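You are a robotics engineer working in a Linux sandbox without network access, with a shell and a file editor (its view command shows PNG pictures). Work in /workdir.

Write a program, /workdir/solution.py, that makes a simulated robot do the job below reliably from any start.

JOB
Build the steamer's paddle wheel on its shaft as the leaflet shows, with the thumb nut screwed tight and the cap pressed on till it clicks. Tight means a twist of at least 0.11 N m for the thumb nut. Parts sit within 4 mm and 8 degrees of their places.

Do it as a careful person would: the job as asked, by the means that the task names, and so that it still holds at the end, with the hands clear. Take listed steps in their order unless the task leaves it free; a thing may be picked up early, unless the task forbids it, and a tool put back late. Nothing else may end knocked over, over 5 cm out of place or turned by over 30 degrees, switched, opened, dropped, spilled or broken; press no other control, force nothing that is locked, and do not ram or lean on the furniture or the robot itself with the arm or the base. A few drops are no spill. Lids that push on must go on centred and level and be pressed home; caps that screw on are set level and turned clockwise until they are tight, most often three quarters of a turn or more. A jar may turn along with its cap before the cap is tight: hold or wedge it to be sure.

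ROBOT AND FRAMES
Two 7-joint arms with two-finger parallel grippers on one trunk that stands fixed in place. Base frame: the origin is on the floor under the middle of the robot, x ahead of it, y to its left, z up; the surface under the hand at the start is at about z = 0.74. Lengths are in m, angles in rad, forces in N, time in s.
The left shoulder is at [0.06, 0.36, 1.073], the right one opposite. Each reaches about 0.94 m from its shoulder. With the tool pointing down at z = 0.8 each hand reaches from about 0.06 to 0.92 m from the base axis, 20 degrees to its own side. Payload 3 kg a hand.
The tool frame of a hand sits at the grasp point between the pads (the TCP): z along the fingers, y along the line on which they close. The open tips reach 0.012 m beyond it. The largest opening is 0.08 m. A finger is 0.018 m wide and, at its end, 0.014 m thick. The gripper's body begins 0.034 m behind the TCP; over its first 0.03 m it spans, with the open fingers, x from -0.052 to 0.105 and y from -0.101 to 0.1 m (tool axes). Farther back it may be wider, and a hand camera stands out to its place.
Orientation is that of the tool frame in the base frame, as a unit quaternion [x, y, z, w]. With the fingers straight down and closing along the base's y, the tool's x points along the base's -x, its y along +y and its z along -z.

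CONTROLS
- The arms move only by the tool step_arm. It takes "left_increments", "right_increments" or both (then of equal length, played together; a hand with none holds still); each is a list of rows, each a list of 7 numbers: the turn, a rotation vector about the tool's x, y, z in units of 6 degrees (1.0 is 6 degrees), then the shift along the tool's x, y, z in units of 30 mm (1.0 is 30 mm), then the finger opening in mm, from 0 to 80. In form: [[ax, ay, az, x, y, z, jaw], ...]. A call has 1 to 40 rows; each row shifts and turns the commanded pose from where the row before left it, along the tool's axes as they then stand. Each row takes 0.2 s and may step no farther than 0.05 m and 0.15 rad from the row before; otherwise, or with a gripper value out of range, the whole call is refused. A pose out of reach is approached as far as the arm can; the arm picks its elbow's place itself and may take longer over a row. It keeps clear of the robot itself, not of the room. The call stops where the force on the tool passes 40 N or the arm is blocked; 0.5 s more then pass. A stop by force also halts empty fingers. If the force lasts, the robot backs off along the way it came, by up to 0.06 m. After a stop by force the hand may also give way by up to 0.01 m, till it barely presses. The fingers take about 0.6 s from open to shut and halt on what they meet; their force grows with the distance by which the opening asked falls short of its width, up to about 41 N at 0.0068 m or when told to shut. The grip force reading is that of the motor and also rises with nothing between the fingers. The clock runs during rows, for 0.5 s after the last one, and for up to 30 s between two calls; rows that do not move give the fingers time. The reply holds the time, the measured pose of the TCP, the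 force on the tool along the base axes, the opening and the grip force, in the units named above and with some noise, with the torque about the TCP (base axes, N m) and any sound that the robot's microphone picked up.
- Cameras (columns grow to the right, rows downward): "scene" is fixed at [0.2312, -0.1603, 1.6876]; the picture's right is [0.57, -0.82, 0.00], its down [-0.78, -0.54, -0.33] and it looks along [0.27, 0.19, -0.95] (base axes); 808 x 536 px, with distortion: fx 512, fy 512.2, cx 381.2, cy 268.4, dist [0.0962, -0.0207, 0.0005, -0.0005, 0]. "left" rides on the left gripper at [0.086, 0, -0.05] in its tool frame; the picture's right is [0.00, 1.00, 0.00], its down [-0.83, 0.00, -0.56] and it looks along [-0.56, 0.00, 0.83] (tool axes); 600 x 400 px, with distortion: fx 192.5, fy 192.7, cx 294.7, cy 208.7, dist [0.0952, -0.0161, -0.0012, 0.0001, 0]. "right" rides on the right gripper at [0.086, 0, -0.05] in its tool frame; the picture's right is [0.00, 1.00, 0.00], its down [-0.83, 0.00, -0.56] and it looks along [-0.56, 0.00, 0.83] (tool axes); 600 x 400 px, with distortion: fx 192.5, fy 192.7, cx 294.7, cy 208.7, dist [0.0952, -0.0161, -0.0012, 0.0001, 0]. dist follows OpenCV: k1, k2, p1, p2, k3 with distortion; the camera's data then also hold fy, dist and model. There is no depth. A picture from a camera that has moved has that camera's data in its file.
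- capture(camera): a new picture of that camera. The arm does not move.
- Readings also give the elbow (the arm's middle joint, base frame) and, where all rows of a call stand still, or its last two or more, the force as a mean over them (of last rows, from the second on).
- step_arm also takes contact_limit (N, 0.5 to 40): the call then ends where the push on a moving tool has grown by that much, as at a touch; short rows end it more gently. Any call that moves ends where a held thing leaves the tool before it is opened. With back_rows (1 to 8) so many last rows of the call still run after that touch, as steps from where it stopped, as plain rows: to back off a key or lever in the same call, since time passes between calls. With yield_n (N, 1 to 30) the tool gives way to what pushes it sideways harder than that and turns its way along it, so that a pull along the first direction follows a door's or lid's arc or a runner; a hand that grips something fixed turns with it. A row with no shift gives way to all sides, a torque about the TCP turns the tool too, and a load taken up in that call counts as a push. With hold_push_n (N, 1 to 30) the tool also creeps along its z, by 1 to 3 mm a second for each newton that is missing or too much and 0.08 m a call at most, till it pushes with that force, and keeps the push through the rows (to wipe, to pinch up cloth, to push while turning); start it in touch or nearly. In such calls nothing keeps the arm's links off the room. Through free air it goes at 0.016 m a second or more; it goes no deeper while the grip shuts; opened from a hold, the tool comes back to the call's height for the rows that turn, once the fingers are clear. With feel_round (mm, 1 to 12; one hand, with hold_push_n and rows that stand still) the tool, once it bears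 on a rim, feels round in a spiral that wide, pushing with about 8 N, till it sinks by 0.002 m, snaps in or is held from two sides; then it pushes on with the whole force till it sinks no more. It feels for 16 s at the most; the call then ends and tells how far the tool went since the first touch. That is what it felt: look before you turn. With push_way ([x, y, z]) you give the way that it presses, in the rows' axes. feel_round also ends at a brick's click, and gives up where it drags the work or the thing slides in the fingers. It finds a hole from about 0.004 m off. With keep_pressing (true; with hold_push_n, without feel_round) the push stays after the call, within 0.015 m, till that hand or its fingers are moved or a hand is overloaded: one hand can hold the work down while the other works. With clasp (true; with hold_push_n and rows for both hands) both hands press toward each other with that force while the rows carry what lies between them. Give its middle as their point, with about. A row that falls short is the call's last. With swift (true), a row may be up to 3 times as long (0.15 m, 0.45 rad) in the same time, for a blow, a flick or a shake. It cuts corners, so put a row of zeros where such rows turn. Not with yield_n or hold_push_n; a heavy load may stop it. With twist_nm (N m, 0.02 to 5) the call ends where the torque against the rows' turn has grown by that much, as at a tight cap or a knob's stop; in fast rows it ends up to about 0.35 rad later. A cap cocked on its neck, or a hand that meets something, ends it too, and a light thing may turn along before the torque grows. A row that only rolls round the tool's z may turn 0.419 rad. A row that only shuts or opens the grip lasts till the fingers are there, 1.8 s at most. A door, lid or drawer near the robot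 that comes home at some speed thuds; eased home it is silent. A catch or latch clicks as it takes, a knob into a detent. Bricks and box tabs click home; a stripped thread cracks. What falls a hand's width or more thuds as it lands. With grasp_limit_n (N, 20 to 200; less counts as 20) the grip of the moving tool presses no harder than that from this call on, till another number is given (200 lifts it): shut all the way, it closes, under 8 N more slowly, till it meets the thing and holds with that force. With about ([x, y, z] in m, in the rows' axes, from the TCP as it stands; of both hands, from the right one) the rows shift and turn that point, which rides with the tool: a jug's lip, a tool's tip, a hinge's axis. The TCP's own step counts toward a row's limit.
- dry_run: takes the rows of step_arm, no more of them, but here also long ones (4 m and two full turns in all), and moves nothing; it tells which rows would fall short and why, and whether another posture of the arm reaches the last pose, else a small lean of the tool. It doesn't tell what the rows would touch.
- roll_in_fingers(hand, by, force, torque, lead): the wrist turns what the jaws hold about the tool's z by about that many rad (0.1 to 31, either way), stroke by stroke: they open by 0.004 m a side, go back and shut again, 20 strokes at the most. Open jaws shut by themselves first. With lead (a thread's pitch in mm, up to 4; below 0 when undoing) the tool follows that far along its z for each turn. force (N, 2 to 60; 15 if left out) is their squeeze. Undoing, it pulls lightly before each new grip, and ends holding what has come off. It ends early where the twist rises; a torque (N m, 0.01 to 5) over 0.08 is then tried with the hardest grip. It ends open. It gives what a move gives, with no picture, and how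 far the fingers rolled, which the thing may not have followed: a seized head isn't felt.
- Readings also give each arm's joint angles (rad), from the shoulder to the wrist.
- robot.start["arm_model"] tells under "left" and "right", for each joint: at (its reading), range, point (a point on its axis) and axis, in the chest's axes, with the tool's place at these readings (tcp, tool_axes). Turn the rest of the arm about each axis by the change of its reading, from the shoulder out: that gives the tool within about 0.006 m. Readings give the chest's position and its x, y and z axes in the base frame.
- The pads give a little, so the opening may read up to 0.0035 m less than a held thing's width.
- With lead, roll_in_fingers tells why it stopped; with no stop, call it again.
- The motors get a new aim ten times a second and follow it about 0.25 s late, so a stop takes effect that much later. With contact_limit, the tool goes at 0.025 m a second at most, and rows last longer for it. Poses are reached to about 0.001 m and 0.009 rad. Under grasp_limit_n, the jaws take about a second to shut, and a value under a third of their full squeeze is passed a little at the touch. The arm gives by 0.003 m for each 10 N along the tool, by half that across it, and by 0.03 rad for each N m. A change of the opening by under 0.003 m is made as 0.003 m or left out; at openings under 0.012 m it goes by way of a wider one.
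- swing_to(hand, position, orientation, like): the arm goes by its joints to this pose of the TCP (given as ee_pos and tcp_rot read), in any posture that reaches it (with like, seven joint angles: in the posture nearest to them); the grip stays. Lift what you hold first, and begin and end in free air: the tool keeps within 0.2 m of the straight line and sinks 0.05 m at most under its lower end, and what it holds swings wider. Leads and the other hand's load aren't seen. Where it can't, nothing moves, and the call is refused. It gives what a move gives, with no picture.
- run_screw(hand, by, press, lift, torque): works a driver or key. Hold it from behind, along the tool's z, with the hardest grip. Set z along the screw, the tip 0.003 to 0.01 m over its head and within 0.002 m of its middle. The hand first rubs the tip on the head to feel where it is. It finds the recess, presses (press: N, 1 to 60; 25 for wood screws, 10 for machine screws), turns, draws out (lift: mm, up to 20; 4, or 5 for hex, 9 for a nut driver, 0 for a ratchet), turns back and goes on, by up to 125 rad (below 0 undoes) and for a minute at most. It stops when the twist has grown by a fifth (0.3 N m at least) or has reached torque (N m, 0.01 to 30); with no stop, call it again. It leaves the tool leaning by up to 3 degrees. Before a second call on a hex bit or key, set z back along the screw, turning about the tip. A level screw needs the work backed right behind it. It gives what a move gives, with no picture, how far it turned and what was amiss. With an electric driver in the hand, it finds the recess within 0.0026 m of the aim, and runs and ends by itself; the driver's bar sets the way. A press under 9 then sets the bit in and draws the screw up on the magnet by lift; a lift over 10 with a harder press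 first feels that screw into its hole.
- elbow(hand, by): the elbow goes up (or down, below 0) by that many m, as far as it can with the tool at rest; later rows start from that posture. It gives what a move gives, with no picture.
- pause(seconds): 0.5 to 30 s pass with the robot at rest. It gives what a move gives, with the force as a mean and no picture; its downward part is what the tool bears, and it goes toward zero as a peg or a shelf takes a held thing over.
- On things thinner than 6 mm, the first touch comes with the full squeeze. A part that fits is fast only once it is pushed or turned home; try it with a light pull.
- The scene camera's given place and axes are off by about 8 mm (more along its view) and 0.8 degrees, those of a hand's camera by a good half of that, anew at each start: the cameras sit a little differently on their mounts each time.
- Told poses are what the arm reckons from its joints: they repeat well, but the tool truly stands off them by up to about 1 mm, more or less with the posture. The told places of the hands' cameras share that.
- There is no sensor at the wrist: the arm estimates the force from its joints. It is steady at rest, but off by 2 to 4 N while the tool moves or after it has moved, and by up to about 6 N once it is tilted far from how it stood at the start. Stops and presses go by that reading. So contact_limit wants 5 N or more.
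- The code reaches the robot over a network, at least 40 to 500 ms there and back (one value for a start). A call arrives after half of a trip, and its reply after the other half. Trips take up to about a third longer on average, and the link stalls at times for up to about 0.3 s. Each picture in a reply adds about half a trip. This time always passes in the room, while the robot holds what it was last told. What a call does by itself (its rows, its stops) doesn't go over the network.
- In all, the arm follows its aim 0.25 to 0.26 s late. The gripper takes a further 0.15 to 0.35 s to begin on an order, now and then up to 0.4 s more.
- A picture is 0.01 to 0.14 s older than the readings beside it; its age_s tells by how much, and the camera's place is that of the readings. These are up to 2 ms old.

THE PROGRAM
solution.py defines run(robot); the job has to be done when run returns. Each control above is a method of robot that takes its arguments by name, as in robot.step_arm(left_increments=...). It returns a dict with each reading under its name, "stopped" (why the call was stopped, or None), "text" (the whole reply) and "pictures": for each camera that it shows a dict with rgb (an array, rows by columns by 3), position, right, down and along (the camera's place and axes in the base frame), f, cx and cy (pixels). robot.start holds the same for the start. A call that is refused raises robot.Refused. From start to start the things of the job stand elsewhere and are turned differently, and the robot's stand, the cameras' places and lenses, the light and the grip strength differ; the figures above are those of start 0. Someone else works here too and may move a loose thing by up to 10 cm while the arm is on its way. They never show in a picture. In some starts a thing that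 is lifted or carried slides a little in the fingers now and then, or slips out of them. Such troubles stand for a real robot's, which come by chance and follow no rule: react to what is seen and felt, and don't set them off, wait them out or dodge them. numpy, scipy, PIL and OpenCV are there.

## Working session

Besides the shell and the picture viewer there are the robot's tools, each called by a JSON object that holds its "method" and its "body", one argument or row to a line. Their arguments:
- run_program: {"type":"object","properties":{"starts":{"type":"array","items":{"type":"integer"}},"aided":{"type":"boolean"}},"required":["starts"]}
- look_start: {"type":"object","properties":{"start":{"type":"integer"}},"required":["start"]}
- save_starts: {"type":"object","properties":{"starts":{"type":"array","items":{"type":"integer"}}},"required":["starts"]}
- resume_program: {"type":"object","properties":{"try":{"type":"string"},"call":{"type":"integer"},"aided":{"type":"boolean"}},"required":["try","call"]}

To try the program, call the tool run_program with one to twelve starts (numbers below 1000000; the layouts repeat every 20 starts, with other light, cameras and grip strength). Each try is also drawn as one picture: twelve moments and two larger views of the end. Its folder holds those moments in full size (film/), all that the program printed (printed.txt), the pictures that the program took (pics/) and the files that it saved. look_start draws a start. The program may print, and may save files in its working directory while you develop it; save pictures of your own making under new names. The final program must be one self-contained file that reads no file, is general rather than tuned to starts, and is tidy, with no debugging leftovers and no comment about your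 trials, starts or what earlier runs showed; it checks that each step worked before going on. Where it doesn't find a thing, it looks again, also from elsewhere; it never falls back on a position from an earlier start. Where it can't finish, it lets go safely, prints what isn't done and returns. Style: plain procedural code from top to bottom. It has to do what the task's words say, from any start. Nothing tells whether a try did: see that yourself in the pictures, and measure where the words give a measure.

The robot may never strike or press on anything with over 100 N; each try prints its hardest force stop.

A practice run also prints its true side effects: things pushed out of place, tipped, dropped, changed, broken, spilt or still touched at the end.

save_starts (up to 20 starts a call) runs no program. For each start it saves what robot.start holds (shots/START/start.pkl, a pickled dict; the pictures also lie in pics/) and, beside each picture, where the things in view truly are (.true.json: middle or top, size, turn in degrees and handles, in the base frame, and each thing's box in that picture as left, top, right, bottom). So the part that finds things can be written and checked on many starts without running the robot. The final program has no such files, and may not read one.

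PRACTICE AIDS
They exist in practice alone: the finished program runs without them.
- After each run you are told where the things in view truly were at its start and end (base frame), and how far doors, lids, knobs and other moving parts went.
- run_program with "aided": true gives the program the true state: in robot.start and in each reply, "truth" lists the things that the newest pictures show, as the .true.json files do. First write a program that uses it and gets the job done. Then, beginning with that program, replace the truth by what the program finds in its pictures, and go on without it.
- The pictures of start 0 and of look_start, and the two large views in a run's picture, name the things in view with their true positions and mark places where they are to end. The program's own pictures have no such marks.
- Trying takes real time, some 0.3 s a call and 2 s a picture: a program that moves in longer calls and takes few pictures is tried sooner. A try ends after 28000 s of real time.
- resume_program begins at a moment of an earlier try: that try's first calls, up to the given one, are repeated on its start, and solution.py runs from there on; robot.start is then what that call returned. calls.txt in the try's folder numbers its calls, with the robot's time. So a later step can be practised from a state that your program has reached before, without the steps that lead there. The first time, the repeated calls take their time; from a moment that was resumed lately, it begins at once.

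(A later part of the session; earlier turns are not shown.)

{"method": "run_program", "body": {
  "starts": [400,401,402,403,404,405,406,407,408,409,410,411],
  "aided": true
}}

```text
start 400: the program ran to its end; ended at 253 s after 119 calls; force stops 0; side effects: pw paddle8 is still touched; picture: runs/027_start400/film.png
truly, at the start (base frame, m): wheel shaft stand middle [0.503, 0.006, 0.827], turned -46.0 degrees; wheel rim middle [0.465, 0.251, 0.758], turned -93.0 degrees; wheel rim middle [0.608, 0.236, 0.758], turned -83.0 degrees; spacer sleeve middle [0.514, 0.104, 0.773], turned 153.0 degrees; paddle board middle [0.432, -0.166, 0.787], turned -93.0 degrees; paddle board middle [0.492, -0.169, 0.787], turned -93.0 degrees; paddle board middle [0.552, -0.172, 0.787], turned -93.0 degrees; paddle board middle [0.612, -0.175, 0.787], turned -93.0 degrees; paddle board middle [0.429, -0.238, 0.787], turned -93.0 degrees; paddle board middle [0.489, -0.241, 0.787], turned -93.0 degrees; paddle board middle [0.549, -0.244, 0.787], turned -93.0 degrees; paddle board middle [0.609, -0.247, 0.787], turned -93.0 degrees; belt pulley middle [0.652, 0.051, 0.755], turned 119.0 degrees; thrust collar middle [0.398, 0.072, 0.754], turned -35.0 degrees; thumb nut middle [0.614, -0.131, 0.756], turned -5.0 degrees; shaft cap middle [0.582, 0.128, 0.757], turned -81.0 degrees
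truly, at the end (base frame, m): wheel shaft stand middle [0.503, 0.006, 0.827], turned -46.0 degrees; wheel rim middle [0.503, 0.006, 0.784], turned -136.0 degrees; wheel rim middle [0.608, 0.236, 0.758], turned -83.0 degrees; spacer sleeve middle [0.503, 0.006, 0.817], turned 157.0 degrees; paddle board middle [0.432, -0.166, 0.787], turned -93.0 degrees; paddle board middle [0.492, -0.169, 0.787], turned -93.0 degrees; paddle board middle [0.552, -0.172, 0.787], turned -93.0 degrees; paddle board middle [0.612, -0.175, 0.787], turned -93.0 degrees; paddle board middle [0.429, -0.238, 0.787], turned -93.0 degrees; paddle board middle [0.489, -0.241, 0.787], turned -93.0 degrees; paddle board middle [0.549, -0.244, 0.787], turned -93.0 degrees; paddle board middle [0.536, -0.03, 0.972], turned -45.0 degrees; belt pulley middle [0.652, 0.051, 0.755], turned 119.0 degrees; thrust collar middle [0.398, 0.072, 0.754], turned -35.0 degrees; thumb nut middle [0.614, -0.131, 0.756], turned -5.0 degrees; shaft cap middle [0.582, 0.128, 0.757], turned -81.0 degrees
#33 Setback: the rim is not where it was.
Traceback (most recent call last):
  File "solution.py", line 1791, in run
    _run(Spy(robot))
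    ~~~~^^^^^^^^^^^^
  File "solution.py", line 1691, in run
    persist(fit_next)
    ~~~~~~~^^^^^^^^^^
  File "solution.py", line 1662, in persist
    return step()
  File "solution.py", line 1596, in fit_next
    turn = lower(part, seat, *np.array(DEPTH[kind]) * MM)
  File "solution.py", line 1436, in lower
    for height, pace in [(entry + 0.03, 0.035)] * (entry < SHAFT_TIP) + [(entry + 0.014, 0.01), (entry + 0.004, 0.005)]:
                        ~~~~~~~~~~~~~~~~~~~~~~~~^~~~~~~~~~~~~~~~~~~~~
TypeError: can't multiply sequence by non-int of type 'numpy.bool'

left ['paddle', 'paddle', 'paddle', 'paddle', 'paddle', 'paddle', 'paddle', 'paddle', 'top rim', 'pulley', 'collar', 'nut', 'cap'] t253

start 401: the program ran to its end; ended at 243 s after 146 calls; force stops 0; side effects: none; picture: runs/027_start401/film.png
truly, at the start (base frame, m): wheel shaft stand middle [0.634, 0.161, 0.827], turned 9.0 degrees; wheel rim middle [0.472, 0.376, 0.758], turned -89.0 degrees; wheel rim middle [0.64, 0.368, 0.758], turned 79.0 degrees; spacer sleeve middle [0.472, 0.251, 0.773], turned -21.0 degrees; paddle board middle [0.509, -0.06, 0.787], turned -89.0 degrees; paddle board middle [0.569, -0.059, 0.787], turned -89.0 degrees; paddle board middle [0.629, -0.059, 0.787], turned -89.0 degrees; paddle board middle [0.689, -0.058, 0.787], turned -89.0 degrees; paddle board middle [0.51, -0.132, 0.787], turned -89.0 degrees; paddle board middle [0.57, -0.131, 0.787], turned -89.0 degrees; paddle board middle [0.63, -0.131, 0.787], turned -89.0 degrees; paddle board middle [0.69, -0.13, 0.787], turned -89.0 degrees; belt pulley middle [0.487, 0.092, 0.755], turned 146.0 degrees; thrust collar middle [0.642, 0.245, 0.754], turned 14.0 degrees; thumb nut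 middle [0.464, 0.157, 0.756], turned -10.0 degrees; shaft cap middle [0.524, 0.16, 0.757], turned -133.0 degrees
truly, at the end (base frame, m): wheel shaft stand middle [0.633, 0.162, 0.827], turned 7.0 degrees; wheel rim middle [0.472, 0.376, 0.758], turned -89.0 degrees; wheel rim middle [0.633, 0.162, 0.784], turned 9.0 degrees; spacer sleeve middle [0.472, 0.251, 0.773], turned -21.0 degrees; paddle board middle [0.509, -0.06, 0.787], turned -89.0 degrees; paddle board middle [0.569, -0.059, 0.787], turned -89.0 degrees; paddle board middle [0.629, -0.059, 0.787], turned -89.0 degrees; paddle board middle [0.689, -0.058, 0.787], turned -89.0 degrees; paddle board middle [0.51, -0.132, 0.787], turned -89.0 degrees; paddle board middle [0.57, -0.131, 0.787], turned -89.0 degrees; paddle board middle [0.63, -0.131, 0.787], turned -89.0 degrees; paddle board middle [0.69, -0.13, 0.787], turned -89.0 degrees; belt pulley middle [0.487, 0.092, 0.755], turned 146.0 degrees; thrust collar middle [0.642, 0.245, 0.754], turned 14.0 degrees; thumb nut middle [0.464, 0.157, 0.756], turned -10.0 degrees; shaft cap middle [0.524, 0.16, 0.757], turned -133.0 degrees
#55 Setback: the rim does not sit in its place.
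left ['rim', 'sleeve', 'paddle', 'paddle', 'paddle', 'paddle', 'paddle', 'paddle', 'paddle', 'paddle', 'top rim', 'pulley', 'collar', 'nut', 'cap'] t243

start 402: the program ran to its end; ended at 166 s after 89 calls; force stops 0; side effects: pw paddle8 is still touched; picture: runs/027_start402/film.png
truly, at the start (base frame, m): wheel shaft stand middle [0.455, -0.045, 0.827], turned -118.0 degrees; wheel rim middle [0.379, 0.13, 0.758], turned 30.0 degrees; wheel rim middle [0.569, 0.177, 0.758], turned -86.0 degrees; spacer sleeve middle [0.379, -0.166, 0.773], turned -144.0 degrees; paddle board middle [0.37, -0.214, 0.787], turned -96.0 degrees; paddle board middle [0.43, -0.22, 0.787], turned -96.0 degrees; paddle board middle [0.49, -0.227, 0.787], turned -96.0 degrees; paddle board middle [0.549, -0.233, 0.787], turned -96.0 degrees; paddle board middle [0.363, -0.286, 0.787], turned -96.0 degrees; paddle board middle [0.422, -0.292, 0.787], turned -96.0 degrees; paddle board middle [0.482, -0.298, 0.787], turned -96.0 degrees; paddle board middle [0.542, -0.305, 0.787], turned -96.0 degrees; belt pulley middle [0.345, -0.105, 0.755], turned -10.0 degrees; thrust collar middle [0.547, -0.144, 0.754], turned -123.0 degrees; thumb nut middle [0.608, -0.043, 0.756], turned -174.0 degrees; shaft cap middle [0.426, -0.165, 0.757], turned 136.0 degrees
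truly, at the end (base frame, m): wheel shaft stand middle [0.454, -0.046, 0.827], turned -120.0 degrees; wheel rim middle [0.454, -0.046, 0.784], turned -30.0 degrees; wheel rim middle [0.569, 0.177, 0.758], turned -86.0 degrees; spacer sleeve middle [0.454, -0.046, 0.817], turned -144.0 degrees; paddle board middle [0.37, -0.214, 0.787], turned -96.0 degrees; paddle board middle [0.43, -0.22, 0.787], turned -96.0 degrees; paddle board middle [0.49, -0.227, 0.787], turned -96.0 degrees; paddle board middle [0.549, -0.233, 0.787], turned -96.0 degrees; paddle board middle [0.363, -0.286, 0.787], turned -96.0 degrees; paddle board middle [0.422, -0.292, 0.787], turned -96.0 degrees; paddle board middle [0.482, -0.298, 0.787], turned -96.0 degrees; paddle board middle [0.497, -0.07, 0.972], turned -30.0 degrees; belt pulley middle [0.345, -0.105, 0.755], turned -10.0 degrees; thrust collar middle [0.547, -0.144, 0.754], turned -123.0 degrees; thumb nut middle [0.608, -0.043, 0.756], turned -174.0 degrees; shaft cap middle [0.426, -0.165, 0.757], turned 136.0 degrees
Traceback (most recent call last):
  File "solution.py", line 1791, in run
    _run(Spy(robot))
    ~~~~^^^^^^^^^^^^
  File "solution.py", line 1691, in run
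    persist(fit_next)
    ~~~~~~~^^^^^^^^^^
  File "solution.py", line 1662, in persist
    return step()
  File "solution.py", line 1596, in fit_next
    turn = lower(part, seat, *np.array(DEPTH[kind]) * MM)
  File "solution.py", line 1436, in lower
    for height, pace in [(entry + 0.03, 0.035)] * (entry < SHAFT_TIP) + [(entry + 0.014, 0.01), (entry + 0.004, 0.005)]:
                        ~~~~~~~~~~~~~~~~~~~~~~~~^~~~~~~~~~~~~~~~~~~~~
TypeError: can't multiply sequence by non-int of type 'numpy.bool'

left ['paddle', 'paddle', 'paddle', 'paddle', 'paddle', 'paddle', 'paddle', 'paddle', 'top rim', 'pulley', 'collar', 'nut', 'cap'] t166

start 403: the program ran to its end; ended at 198 s after 95 calls; force stops 0; side effects: pw paddle8 is still touched; picture: runs/027_start403/film.png
truly, at the start (base frame, m): wheel shaft stand middle [0.569, -0.021, 0.827], turned 83.0 degrees; wheel rim middle [0.547, 0.192, 0.758], turned -90.0 degrees; wheel rim middle [0.701, 0.197, 0.758], turned -6.0 degrees; spacer sleeve middle [0.708, -0.092, 0.773], turned -114.0 degrees; paddle board middle [0.535, -0.226, 0.787], turned -90.0 degrees; paddle board middle [0.595, -0.226, 0.787], turned -90.0 degrees; paddle board middle [0.655, -0.226, 0.787], turned -90.0 degrees; paddle board middle [0.715, -0.226, 0.787], turned -90.0 degrees; paddle board middle [0.535, -0.298, 0.787], turned -90.0 degrees; paddle board middle [0.595, -0.298, 0.787], turned -90.0 degrees; paddle board middle [0.655, -0.298, 0.787], turned -90.0 degrees; paddle board middle [0.715, -0.298, 0.787], turned -90.0 degrees; belt pulley middle [0.739, 0.055, 0.755], turned -14.0 degrees; thrust collar middle [0.751, -0.071, 0.754], turned -29.0 degrees; thumb nut middle [0.652, -0.026,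 0.756], turned -105.0 degrees; shaft cap middle [0.503, 0.073, 0.757], turned 127.0 degrees
truly, at the end (base frame, m): wheel shaft stand middle [0.569, -0.021, 0.827], turned 83.0 degrees; wheel rim middle [0.569, -0.021, 0.784], turned -96.0 degrees; wheel rim middle [0.701, 0.197, 0.758], turned -6.0 degrees; spacer sleeve middle [0.569, -0.021, 0.817], turned -91.0 degrees; paddle board middle [0.535, -0.226, 0.787], turned -90.0 degrees; paddle board middle [0.595, -0.226, 0.787], turned -90.0 degrees; paddle board middle [0.655, -0.226, 0.787], turned -90.0 degrees; paddle board middle [0.715, -0.226, 0.787], turned -90.0 degrees; paddle board middle [0.595, -0.298, 0.787], turned -90.0 degrees; paddle board middle [0.655, -0.298, 0.787], turned -90.0 degrees; paddle board middle [0.599, -0.057, 0.972], turned -51.0 degrees; belt pulley middle [0.739, 0.055, 0.755], turned -14.0 degrees; thrust collar middle [0.751, -0.071, 0.754], turned -29.0 degrees; thumb nut middle [0.652, -0.026, 0.756], turned -105.0 degrees; shaft cap middle [0.503, 0.073, 0.757], turned 127.0 degrees; paddle wheel work board middle [0.615, -0.036, 0.751], turned -90.0 degrees
Traceback (most recent call last):
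  File "solution.py", line 1791, in run
    _run(Spy(robot))
    ~~~~^^^^^^^^^^^^
  File "solution.py", line 1691, in run
    persist(fit_next)
    ~~~~~~~^^^^^^^^^^
  File "solution.py", line 1662, in persist
    return step()
  File "solution.py", line 1596, in fit_next
    turn = lower(part, seat, *np.array(DEPTH[kind]) * MM)
  File "solution.py", line 1436, in lower
    for height, pace in [(entry + 0.03, 0.035)] * (entry < SHAFT_TIP) + [(entry + 0.014, 0.01), (entry + 0.004, 0.005)]:
                        ~~~~~~~~~~~~~~~~~~~~~~~~^~~~~~~~~~~~~~~~~~~~~
TypeError: can't multiply sequence by non-int of type 'numpy.bool'

left ['paddle', 'paddle', 'paddle', 'paddle', 'paddle', 'paddle', 'paddle', 'paddle', 'top rim', 'pulley', 'collar', 'nut', 'cap'] t198

start 404: the program ran to its end; ended at 173 s after 97 calls; force stops 0; side effects: pw paddle8 is still touched; picture: runs/027_start404/film.png
truly, at the start (base frame, m): wheel shaft stand middle [0.743, -0.043, 0.827], turned 11.0 degrees; wheel rim middle [0.554, 0.188, 0.758], turned -91.0 degrees; wheel rim middle [0.735, 0.171, 0.758], turned 86.0 degrees; spacer sleeve middle [0.542, -0.133, 0.773], turned -124.0 degrees; paddle board middle [0.534, -0.23, 0.787], turned -91.0 degrees; paddle board middle [0.594, -0.231, 0.787], turned -91.0 degrees; paddle board middle [0.654, -0.232, 0.787], turned -91.0 degrees; paddle board middle [0.714, -0.233, 0.787], turned -91.0 degrees; paddle board middle [0.533, -0.302, 0.787], turned -91.0 degrees; paddle board middle [0.593, -0.303, 0.787], turned -91.0 degrees; paddle board middle [0.653, -0.304, 0.787], turned -91.0 degrees; paddle board middle [0.713, -0.305, 0.787], turned -91.0 degrees; belt pulley middle [0.503, 0.063, 0.755], turned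 -132.0 degrees; thrust collar middle [0.641, 0.042, 0.754], turned 148.0 degrees; thumb nut middle [0.593, 0.029, 0.756], turned -74.0 degrees; shaft cap middle [0.751, -0.268, 0.757], turned -20.0 degrees
truly, at the end (base frame, m): wheel shaft stand middle [0.702, -0.026, 0.827], turned 11.0 degrees; wheel rim middle [0.554, 0.188, 0.758], turned -91.0 degrees; wheel rim middle [0.702, -0.026, 0.784], turned 101.0 degrees; spacer sleeve middle [0.702, -0.026, 0.817], turned -114.0 degrees; paddle board middle [0.534, -0.23, 0.787], turned -91.0 degrees; paddle board middle [0.594, -0.231, 0.787], turned -91.0 degrees; paddle board middle [0.654, -0.232, 0.787], turned -91.0 degrees; paddle board middle [0.714, -0.233, 0.787], turned -91.0 degrees; paddle board middle [0.533, -0.302, 0.787], turned -91.0 degrees; paddle board middle [0.593, -0.303, 0.787], turned -91.0 degrees; paddle board middle [0.653, -0.304, 0.787], turned -91.0 degrees; paddle board middle [0.673, -0.069, 0.974], turned -125.0 degrees; belt pulley middle [0.503, 0.063, 0.755], turned -132.0 degrees; thrust collar middle [0.641, 0.042, 0.754], turned 148.0 degrees; thumb nut middle [0.593, 0.029, 0.756], turned -74.0 degrees; shaft cap middle [0.751, -0.268, 0.757], turned -20.0 degrees
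Traceback (most recent call last):
  File "solution.py", line 1791, in run
    _run(Spy(robot))
    ~~~~^^^^^^^^^^^^
  File "solution.py", line 1691, in run
    persist(fit_next)
    ~~~~~~~^^^^^^^^^^
  File "solution.py", line 1662, in persist
    return step()
  File "solution.py", line 1596, in fit_next
    turn = lower(part, seat, *np.array(DEPTH[kind]) * MM)
  File "solution.py", line 1436, in lower
    for height, pace in [(entry + 0.03, 0.035)] * (entry < SHAFT_TIP) + [(entry + 0.014, 0.01), (entry + 0.004, 0.005)]:
                        ~~~~~~~~~~~~~~~~~~~~~~~~^~~~~~~~~~~~~~~~~~~~~
TypeError: can't multiply sequence by non-int of type 'numpy.bool'

left ['paddle', 'paddle', 'paddle', 'paddle', 'paddle', 'paddle', 'paddle', 'paddle', 'top rim', 'pulley', 'collar', 'nut', 'cap'] t173

start 405: the program ran to its end; ended at 159 s after 81 calls; force stops 0; side effects: pw paddle8 is still touched; picture: runs/027_start405/film.png
truly, at the start (base frame, m): wheel shaft stand middle [0.612, 0.141, 0.827], turned 5.0 degrees; wheel rim middle [0.416, 0.377, 0.758], turned 138.0 degrees; wheel rim middle [0.625, 0.312, 0.758], turned 8.0 degrees; spacer sleeve middle [0.401, 0.169, 0.773], turned 71.0 degrees; paddle board middle [0.435, -0.026, 0.787], turned -90.0 degrees; paddle board middle [0.495, -0.026, 0.787], turned -90.0 degrees; paddle board middle [0.555, -0.026, 0.787], turned -90.0 degrees; paddle board middle [0.615, -0.026, 0.787], turned -90.0 degrees; paddle board middle [0.435, -0.098, 0.787], turned -90.0 degrees; paddle board middle [0.495, -0.098, 0.787], turned -90.0 degrees; paddle board middle [0.555, -0.098, 0.787], turned -90.0 degrees; paddle board middle [0.615, -0.098, 0.787], turned -90.0 degrees; belt pulley middle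 [0.395, 0.05, 0.755], turned 145.0 degrees; thrust collar middle [0.404, 0.211, 0.754], turned -118.0 degrees; thumb nut middle [0.662, -0.012, 0.756], turned -77.0 degrees; shaft cap middle [0.441, 0.147, 0.757], turned -50.0 degrees
truly, at the end (base frame, m): wheel shaft stand middle [0.612, 0.141, 0.827], turned 5.0 degrees; wheel rim middle [0.416, 0.377, 0.758], turned 138.0 degrees; wheel rim middle [0.612, 0.141, 0.784], turned 4.0 degrees; spacer sleeve middle [0.612, 0.141, 0.817], turned 76.0 degrees; paddle board middle [0.435, -0.026, 0.787], turned -90.0 degrees; paddle board middle [0.495, -0.026, 0.787], turned -90.0 degrees; paddle board middle [0.555, -0.026, 0.787], turned -90.0 degrees; paddle board middle [0.615, -0.026, 0.787], turned -90.0 degrees; paddle board middle [0.435, -0.098, 0.787], turned -90.0 degrees; paddle board middle [0.495, -0.098, 0.787], turned -90.0 degrees; paddle board middle [0.555, -0.098, 0.787], turned -90.0 degrees; paddle board middle [0.58, 0.105, 0.973], turned -131.0 degrees; belt pulley middle [0.395, 0.05, 0.755], turned 145.0 degrees; thrust collar middle [0.404, 0.211, 0.754], turned -118.0 degrees; thumb nut middle [0.662, -0.012, 0.756], turned -77.0 degrees; shaft cap middle [0.441, 0.147, 0.757], turned -50.0 degrees
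Traceback (most recent call last):
  File "solution.py", line 1791, in run
    _run(Spy(robot))
    ~~~~^^^^^^^^^^^^
  File "solution.py", line 1691, in run
    persist(fit_next)
    ~~~~~~~^^^^^^^^^^
  File "solution.py", line 1662, in persist
    return step()
  File "solution.py", line 1596, in fit_next
    turn = lower(part, seat, *np.array(DEPTH[kind]) * MM)
  File "solution.py", line 1436, in lower
    for height, pace in [(entry + 0.03, 0.035)] * (entry < SHAFT_TIP) + [(entry + 0.014, 0.01), (entry + 0.004, 0.005)]:
                        ~~~~~~~~~~~~~~~~~~~~~~~~^~~~~~~~~~~~~~~~~~~~~
TypeError: can't multiply sequence by non-int of type 'numpy.bool'

left ['paddle', 'paddle', 'paddle', 'paddle', 'paddle', 'paddle', 'paddle', 'paddle', 'top rim', 'pulley', 'collar', 'nut', 'cap'] t159

start 406: the program ran to its end; ended at 169 s after 81 calls; force stops 0; side effects: pw paddle8 is still touched; picture: runs/027_start406/film.png
truly, at the start (base frame, m): wheel shaft stand middle [0.638, 0.085, 0.827], turned -88.0 degrees; wheel rim middle [0.602, 0.252, 0.758], turned -94.0 degrees; wheel rim middle [0.763, 0.216, 0.758], turned -88.0 degrees; spacer sleeve middle [0.773, 0.1, 0.773], turned -59.0 degrees; paddle board middle [0.563, -0.164, 0.787], turned -94.0 degrees; paddle board middle [0.623, -0.168, 0.787], turned -94.0 degrees; paddle board middle [0.683, -0.172, 0.787], turned -94.0 degrees; paddle board middle [0.743, -0.176, 0.787], turned -94.0 degrees; paddle board middle [0.558, -0.236, 0.787], turned -94.0 degrees; paddle board middle [0.618, -0.24, 0.787], turned -94.0 degrees; paddle board middle [0.678, -0.244, 0.787], turned -94.0 degrees; paddle board middle [0.738, -0.248, 0.787], turned -94.0 degrees; belt pulley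 middle [0.785, -0.075, 0.755], turned 8.0 degrees; thrust collar middle [0.73, -0.091, 0.754], turned -147.0 degrees; thumb nut middle [0.548, -0.006, 0.756], turned 31.0 degrees; shaft cap middle [0.623, -0.012, 0.757], turned -65.0 degrees
truly, at the end (base frame, m): wheel shaft stand middle [0.638, 0.085, 0.827], turned -88.0 degrees; wheel rim middle [0.638, 0.085, 0.784], turned -90.0 degrees; wheel rim middle [0.763, 0.216, 0.758], turned -88.0 degrees; spacer sleeve middle [0.639, 0.085, 0.817], turned -68.0 degrees; paddle board middle [0.563, -0.164, 0.787], turned -94.0 degrees; paddle board middle [0.623, -0.168, 0.787], turned -94.0 degrees; paddle board middle [0.683, -0.172, 0.787], turned -94.0 degrees; paddle board middle [0.743, -0.176, 0.787], turned -94.0 degrees; paddle board middle [0.558, -0.236, 0.787], turned -94.0 degrees; paddle board middle [0.618, -0.24, 0.787], turned -94.0 degrees; paddle board middle [0.678, -0.244, 0.787], turned -94.0 degrees; paddle board middle [0.639, 0.036, 0.972], turned -90.0 degrees; belt pulley middle [0.785, -0.075, 0.755], turned 8.0 degrees; thrust collar middle [0.73, -0.091, 0.754], turned -147.0 degrees; thumb nut middle [0.548, -0.006, 0.756], turned 31.0 degrees; shaft cap middle [0.623, -0.012, 0.757], turned -65.0 degrees
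Traceback (most recent call last):
  File "solution.py", line 1791, in run
    _run(Spy(robot))
    ~~~~^^^^^^^^^^^^
  File "solution.py", line 1691, in run
    persist(fit_next)
    ~~~~~~~^^^^^^^^^^
  File "solution.py", line 1662, in persist
    return step()
  File "solution.py", line 1596, in fit_next
    turn = lower(part, seat, *np.array(DEPTH[kind]) * MM)
  File "solution.py", line 1436, in lower
    for height, pace in [(entry + 0.03, 0.035)] * (entry < SHAFT_TIP) + [(entry + 0.014, 0.01), (entry + 0.004, 0.005)]:
                        ~~~~~~~~~~~~~~~~~~~~~~~~^~~~~~~~~~~~~~~~~~~~~
TypeError: can't multiply sequence by non-int of type 'numpy.bool'

left ['paddle', 'paddle', 'paddle', 'paddle', 'paddle', 'paddle', 'paddle', 'paddle', 'top rim', 'pulley', 'collar', 'nut', 'cap'] t169

start 407: the program ran to its end; ended at 153 s after 81 calls; force stops 0; side effects: pw paddle8 is still touched; picture: runs/027_start407/film.png
truly, at the start (base frame, m): wheel shaft stand middle [0.462, 0.002, 0.827], turned 10.0 degrees; wheel rim middle [0.503, 0.247, 0.758], turned -90.0 degrees; wheel rim middle [0.647, 0.239, 0.758], turned -80.0 degrees; spacer sleeve middle [0.571, 0.068, 0.773], turned 3.0 degrees; paddle board middle [0.49, -0.171, 0.787], turned -90.0 degrees; paddle board middle [0.55, -0.171, 0.787], turned -90.0 degrees; paddle board middle [0.61, -0.171, 0.787], turned -90.0 degrees; paddle board middle [0.67, -0.171, 0.787], turned -90.0 degrees; paddle board middle [0.49, -0.243, 0.787], turned -90.0 degrees; paddle board middle [0.55, -0.243, 0.787], turned -90.0 degrees; paddle board middle [0.61, -0.243, 0.787], turned -90.0 degrees; paddle board middle [0.67, -0.243, 0.787], turned -90.0 degrees; belt pulley middle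 [0.557, 0.012, 0.755], turned -179.0 degrees; thrust collar middle [0.625, -0.09, 0.754], turned -134.0 degrees; thumb nut middle [0.507, -0.095, 0.756], turned 161.0 degrees; shaft cap middle [0.475, 0.153, 0.757], turned -29.0 degrees
truly, at the end (base frame, m): wheel shaft stand middle [0.462, 0.003, 0.827], turned 10.0 degrees; wheel rim middle [0.462, 0.003, 0.784], turned -80.0 degrees; wheel rim middle [0.647, 0.239, 0.758], turned -80.0 degrees; spacer sleeve middle [0.462, 0.002, 0.817], turned -16.0 degrees; paddle board middle [0.49, -0.171, 0.787], turned -90.0 degrees; paddle board middle [0.55, -0.171, 0.787], turned -90.0 degrees; paddle board middle [0.61, -0.171, 0.787], turned -90.0 degrees; paddle board middle [0.67, -0.171, 0.787], turned -90.0 degrees; paddle board middle [0.49, -0.243, 0.787], turned -90.0 degrees; paddle board middle [0.55, -0.243, 0.787], turned -90.0 degrees; paddle board middle [0.61, -0.243, 0.787], turned -90.0 degrees; paddle board middle [0.501, -0.025, 0.972], turned -35.0 degrees; belt pulley middle [0.557, 0.012, 0.755], turned -179.0 degrees; thrust collar middle [0.625, -0.09, 0.754], turned -134.0 degrees; thumb nut middle [0.507, -0.095, 0.756], turned 161.0 degrees; shaft cap middle [0.475, 0.153, 0.757], turned -29.0 degrees
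Traceback (most recent call last):
  File "solution.py", line 1791, in run
    _run(Spy(robot))
    ~~~~^^^^^^^^^^^^
  File "solution.py", line 1691, in run
    persist(fit_next)
    ~~~~~~~^^^^^^^^^^
  File "solution.py", line 1662, in persist
    return step()
  File "solution.py", line 1596, in fit_next
    turn = lower(part, seat, *np.array(DEPTH[kind]) * MM)
  File "solution.py", line 1436, in lower
    for height, pace in [(entry + 0.03, 0.035)] * (entry < SHAFT_TIP) + [(entry + 0.014, 0.01), (entry + 0.004, 0.005)]:
                        ~~~~~~~~~~~~~~~~~~~~~~~~^~~~~~~~~~~~~~~~~~~~~
TypeError: can't multiply sequence by non-int of type 'numpy.bool'

left ['paddle', 'paddle', 'paddle', 'paddle', 'paddle', 'paddle', 'paddle', 'paddle', 'top rim', 'pulley', 'collar', 'nut', 'cap'] t153

start 408: the program ran to its end; ended at 171 s after 81 calls; force stops 0; side effects: pw paddle8 is still touched; picture: runs/027_start408/film.png
truly, at the start (base frame, m): wheel shaft stand middle [0.524, 0.157, 0.827], turned -39.0 degrees; wheel rim middle [0.495, 0.398, 0.758], turned -154.0 degrees; wheel rim middle [0.684, 0.391, 0.758], turned -78.0 degrees; spacer sleeve middle [0.654, 0.099, 0.773], turned -179.0 degrees; paddle board middle [0.543, -0.024, 0.787], turned -88.0 degrees; paddle board middle [0.603, -0.022, 0.787], turned -88.0 degrees; paddle board middle [0.663, -0.02, 0.787], turned -88.0 degrees; paddle board middle [0.723, -0.017, 0.787], turned -88.0 degrees; paddle board middle [0.545, -0.096, 0.787], turned -88.0 degrees; paddle board middle [0.605, -0.094, 0.787], turned -88.0 degrees; paddle board middle [0.665, -0.092, 0.787], turned -88.0 degrees; paddle board middle [0.725, -0.089, 0.787], turned -88.0 degrees; belt pulley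 middle [0.752, 0.126, 0.755], turned 94.0 degrees; thrust collar middle [0.664, 0.215, 0.754], turned -172.0 degrees; thumb nut middle [0.502, 0.263, 0.756], turned 36.0 degrees; shaft cap middle [0.551, 0.028, 0.757], turned 8.0 degrees
truly, at the end (base frame, m): wheel shaft stand middle [0.524, 0.158, 0.827], turned -39.0 degrees; wheel rim middle [0.524, 0.157, 0.784], turned 140.0 degrees; wheel rim middle [0.684, 0.391, 0.758], turned -78.0 degrees; spacer sleeve middle [0.524, 0.158, 0.817], turned -174.0 degrees; paddle board middle [0.543, -0.024, 0.787], turned -88.0 degrees; paddle board middle [0.603, -0.022, 0.787], turned -88.0 degrees; paddle board middle [0.723, -0.017, 0.787], turned -88.0 degrees; paddle board middle [0.545, -0.096, 0.787], turned -88.0 degrees; paddle board middle [0.605, -0.094, 0.787], turned -88.0 degrees; paddle board middle [0.665, -0.092, 0.787], turned -88.0 degrees; paddle board middle [0.56, 0.127, 0.973], turned -40.0 degrees; belt pulley middle [0.752, 0.126, 0.755], turned 94.0 degrees; thrust collar middle [0.664, 0.215, 0.754], turned -172.0 degrees; thumb nut middle [0.502, 0.263, 0.756], turned 36.0 degrees; shaft cap middle [0.551, 0.028, 0.757], turned 8.0 degrees; paddle wheel work board middle [0.616, 0.169, 0.751], turned -88.0 degrees
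Traceback (most recent call last):
  File "solution.py", line 1791, in run
    _run(Spy(robot))
    ~~~~^^^^^^^^^^^^
  File "solution.py", line 1691, in run
    persist(fit_next)
    ~~~~~~~^^^^^^^^^^
  File "solution.py", line 1662, in persist
    return step()
  File "solution.py", line 1596, in fit_next
    turn = lower(part, seat, *np.array(DEPTH[kind]) * MM)
  File "solution.py", line 1436, in lower
    for height, pace in [(entry + 0.03, 0.035)] * (entry < SHAFT_TIP) + [(entry + 0.014, 0.01), (entry + 0.004, 0.005)]:
                        ~~~~~~~~~~~~~~~~~~~~~~~~^~~~~~~~~~~~~~~~~~~~~
TypeError: can't multiply sequence by non-int of type 'numpy.bool'

left ['paddle', 'paddle', 'paddle', 'paddle', 'paddle', 'paddle', 'paddle', 'paddle', 'top rim', 'pulley', 'collar', 'nut', 'cap'] t170

start 409: the program ran to its end; ended at 173 s after 81 calls; force stops 0; side effects: pw paddle8 is still touched; picture: runs/027_start409/film.png
truly, at the start (base frame, m): wheel shaft stand middle [0.501, 0.01, 0.827], turned 26.0 degrees; wheel rim middle [0.497, 0.231, 0.758], turned -71.0 degrees; wheel rim middle [0.706, 0.238, 0.758], turned -166.0 degrees; spacer sleeve middle [0.526, 0.11, 0.773], turned 128.0 degrees; paddle board middle [0.531, -0.193, 0.787], turned -91.0 degrees; paddle board middle [0.591, -0.194, 0.787], turned -91.0 degrees; paddle board middle [0.651, -0.195, 0.787], turned -91.0 degrees; paddle board middle [0.711, -0.195, 0.787], turned -91.0 degrees; paddle board middle [0.53, -0.265, 0.787], turned -91.0 degrees; paddle board middle [0.59, -0.266, 0.787], turned -91.0 degrees; paddle board middle [0.65, -0.267, 0.787], turned -91.0 degrees; paddle board middle [0.71, -0.267, 0.787], turned -91.0 degrees; belt pulley middle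 [0.619, 0.051, 0.755], turned -85.0 degrees; thrust collar middle [0.498, -0.089, 0.754], turned 31.0 degrees; thumb nut middle [0.599, -0.032, 0.756], turned -89.0 degrees; shaft cap middle [0.672, -0.062, 0.757], turned -4.0 degrees
truly, at the end (base frame, m): wheel shaft stand middle [0.501, 0.01, 0.827], turned 26.0 degrees; wheel rim middle [0.501, 0.01, 0.784], turned -64.0 degrees; wheel rim middle [0.706, 0.238, 0.758], turned -166.0 degrees; spacer sleeve middle [0.501, 0.01, 0.817], turned 123.0 degrees; paddle board middle [0.531, -0.193, 0.787], turned -91.0 degrees; paddle board middle [0.591, -0.194, 0.787], turned -91.0 degrees; paddle board middle [0.711, -0.195, 0.787], turned -91.0 degrees; paddle board middle [0.53, -0.265, 0.787], turned -91.0 degrees; paddle board middle [0.59, -0.266, 0.787], turned -91.0 degrees; paddle board middle [0.65, -0.267, 0.787], turned -91.0 degrees; paddle board middle [0.547, -0.006, 0.972], turned -19.0 degrees; belt pulley middle [0.619, 0.051, 0.755], turned -85.0 degrees; thrust collar middle [0.498, -0.089, 0.754], turned 31.0 degrees; thumb nut middle [0.599, -0.032, 0.756], turned -89.0 degrees; shaft cap middle [0.672, -0.062, 0.757], turned -4.0 degrees; paddle wheel work board middle [0.614, -0.004, 0.751], turned -91.0 degrees
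Traceback (most recent call last):
  File "solution.py", line 1791, in run
    _run(Spy(robot))
    ~~~~^^^^^^^^^^^^
  File "solution.py", line 1691, in run
    persist(fit_next)
    ~~~~~~~^^^^^^^^^^
  File "solution.py", line 1662, in persist
    return step()
  File "solution.py", line 1596, in fit_next
    turn = lower(part, seat, *np.array(DEPTH[kind]) * MM)
  File "solution.py", line 1436, in lower
    for height, pace in [(entry + 0.03, 0.035)] * (entry < SHAFT_TIP) + [(entry + 0.014, 0.01), (entry + 0.004, 0.005)]:
                        ~~~~~~~~~~~~~~~~~~~~~~~~^~~~~~~~~~~~~~~~~~~~~
TypeError: can't multiply sequence by non-int of type 'numpy.bool'

left ['paddle', 'paddle', 'paddle', 'paddle', 'paddle', 'paddle', 'paddle', 'paddle', 'top rim', 'pulley', 'collar', 'nut', 'cap'] t173

start 410: the program ran to its end; ended at 180 s after 81 calls; force stops 0; side effects: pw paddle8 is still touched; picture: runs/027_start410/film.png
truly, at the start (base frame, m): wheel shaft stand middle [0.707, -0.039, 0.827], turned -153.0 degrees; wheel rim middle [0.623, 0.214, 0.758], turned -95.0 degrees; wheel rim middle [0.766, 0.192, 0.758], turned -85.0 degrees; spacer sleeve middle [0.776, -0.143, 0.773], turned 36.0 degrees; paddle board middle [0.571, -0.201, 0.787], turned -95.0 degrees; paddle board middle [0.631, -0.207, 0.787], turned -95.0 degrees; paddle board middle [0.691, -0.213, 0.787], turned -95.0 degrees; paddle board middle [0.75, -0.218, 0.787], turned -95.0 degrees; paddle board middle [0.564, -0.273, 0.787], turned -95.0 degrees; paddle board middle [0.624, -0.279, 0.787], turned -95.0 degrees; paddle board middle [0.684, -0.284, 0.787], turned -95.0 degrees; paddle board middle [0.744, -0.29, 0.787], turned -95.0 degrees; belt pulley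 middle [0.562, 0.003, 0.755], turned -140.0 degrees; thrust collar middle [0.68, 0.082, 0.754], turned -37.0 degrees; thumb nut middle [0.553, 0.069, 0.756], turned -119.0 degrees; shaft cap middle [0.672, -0.156, 0.757], turned -38.0 degrees
truly, at the end (base frame, m): wheel shaft stand middle [0.707, -0.039, 0.827], turned -153.0 degrees; wheel rim middle [0.623, 0.214, 0.758], turned -95.0 degrees; wheel rim middle [0.707, -0.039, 0.784], turned -62.0 degrees; spacer sleeve middle [0.707, -0.04, 0.817], turned -102.0 degrees; paddle board middle [0.571, -0.201, 0.787], turned -95.0 degrees; paddle board middle [0.631, -0.207, 0.787], turned -95.0 degrees; paddle board middle [0.691, -0.213, 0.787], turned -95.0 degrees; paddle board middle [0.75, -0.218, 0.787], turned -95.0 degrees; paddle board middle [0.564, -0.273, 0.787], turned -95.0 degrees; paddle board middle [0.624, -0.279, 0.787], turned -95.0 degrees; paddle board middle [0.684, -0.284, 0.787], turned -95.0 degrees; paddle board middle [0.73, -0.082, 0.972], turned -62.0 degrees; belt pulley middle [0.562, 0.003, 0.755], turned -140.0 degrees; thrust collar middle [0.68, 0.082, 0.754], turned -37.0 degrees; thumb nut middle [0.553, 0.069, 0.756], turned -119.0 degrees; shaft cap middle [0.672, -0.156, 0.757], turned -38.0 degrees
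Traceback (most recent call last):
  File "solution.py", line 1791, in run
    _run(Spy(robot))
    ~~~~^^^^^^^^^^^^
  File "solution.py", line 1691, in run
    persist(fit_next)
    ~~~~~~~^^^^^^^^^^
  File "solution.py", line 1662, in persist
    return step()
  File "solution.py", line 1596, in fit_next
    turn = lower(part, seat, *np.array(DEPTH[kind]) * MM)
  File "solution.py", line 1436, in lower
    for height, pace in [(entry + 0.03, 0.035)] * (entry < SHAFT_TIP) + [(entry + 0.014, 0.01), (entry + 0.004, 0.005)]:
                        ~~~~~~~~~~~~~~~~~~~~~~~~^~~~~~~~~~~~~~~~~~~~~
TypeError: can't multiply sequence by non-int of type 'numpy.bool'

left ['paddle', 'paddle', 'paddle', 'paddle', 'paddle', 'paddle', 'paddle', 'paddle', 'top rim', 'pulley', 'collar', 'nut', 'cap'] t180

start 411: the program ran to its end; ended at 154 s after 82 calls; force stops 0; side effects: pw paddle8 is still touched; picture: runs/027_start411/film.png
truly, at the start (base frame, m): wheel shaft stand middle [0.507, 0.0, 0.827], turned -62.0 degrees; wheel rim middle [0.437, 0.179, 0.758], turned -11.0 degrees; wheel rim middle [0.641, 0.234, 0.758], turned -80.0 degrees; spacer sleeve middle [0.692, -0.065, 0.773], turned 31.0 degrees; paddle board middle [0.485, -0.176, 0.787], turned -90.0 degrees; paddle board middle [0.545, -0.176, 0.787], turned -90.0 degrees; paddle board middle [0.605, -0.176, 0.787], turned -90.0 degrees; paddle board middle [0.665, -0.176, 0.787], turned -90.0 degrees; paddle board middle [0.485, -0.248, 0.787], turned -90.0 degrees; paddle board middle [0.545, -0.248, 0.787], turned -90.0 degrees; paddle board middle [0.605, -0.248, 0.787], turned -90.0 degrees; paddle board middle [0.665, -0.248, 0.787], turned -90.0 degrees; belt pulley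 middle [0.654, 0.029, 0.755], turned -43.0 degrees; thrust collar middle [0.668, 0.096, 0.754], turned -163.0 degrees; thumb nut middle [0.599, -0.046, 0.756], turned -36.0 degrees; shaft cap middle [0.712, 0.041, 0.757], turned -133.0 degrees
truly, at the end (base frame, m): wheel shaft stand middle [0.507, 0.0, 0.827], turned -62.0 degrees; wheel rim middle [0.507, 0.0, 0.784], turned -63.0 degrees; wheel rim middle [0.641, 0.234, 0.758], turned -80.0 degrees; spacer sleeve middle [0.507, 0.001, 0.817], turned 69.0 degrees; paddle board middle [0.485, -0.176, 0.787], turned -90.0 degrees; paddle board middle [0.545, -0.176, 0.787], turned -90.0 degrees; paddle board middle [0.605, -0.176, 0.787], turned -90.0 degrees; paddle board middle [0.665, -0.176, 0.787], turned -90.0 degrees; paddle board middle [0.485, -0.248, 0.787], turned -90.0 degrees; paddle board middle [0.545, -0.248, 0.787], turned -90.0 degrees; paddle board middle [0.605, -0.248, 0.787], turned -90.0 degrees; paddle board middle [0.553, -0.015, 0.972], turned -19.0 degrees; belt pulley middle [0.654, 0.029, 0.755], turned -43.0 degrees; thrust collar middle [0.668, 0.096, 0.754], turned -163.0 degrees; thumb nut middle [0.599, -0.046, 0.756], turned -36.0 degrees; shaft cap middle [0.712, 0.041, 0.757], turned -133.0 degrees
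Traceback (most recent call last):
  File "solution.py", line 1791, in run
    _run(Spy(robot))
    ~~~~^^^^^^^^^^^^
  File "solution.py", line 1691, in run
    persist(fit_next)
    ~~~~~~~^^^^^^^^^^
  File "solution.py", line 1662, in persist
    return step()
  File "solution.py", line 1596, in fit_next
    turn = lower(part, seat, *np.array(DEPTH[kind]) * MM)
  File "solution.py", line 1436, in lower
    for height, pace in [(entry + 0.03, 0.035)] * (entry < SHAFT_TIP) + [(entry + 0.014, 0.01), (entry + 0.004, 0.005)]:
                        ~~~~~~~~~~~~~~~~~~~~~~~~^~~~~~~~~~~~~~~~~~~~~
TypeError: can't multiply sequence by non-int of type 'numpy.bool'

left ['paddle', 'paddle', 'paddle', 'paddle', 'paddle', 'paddle', 'paddle', 'paddle', 'top rim', 'pulley', 'collar', 'nut', 'cap'] t154
```

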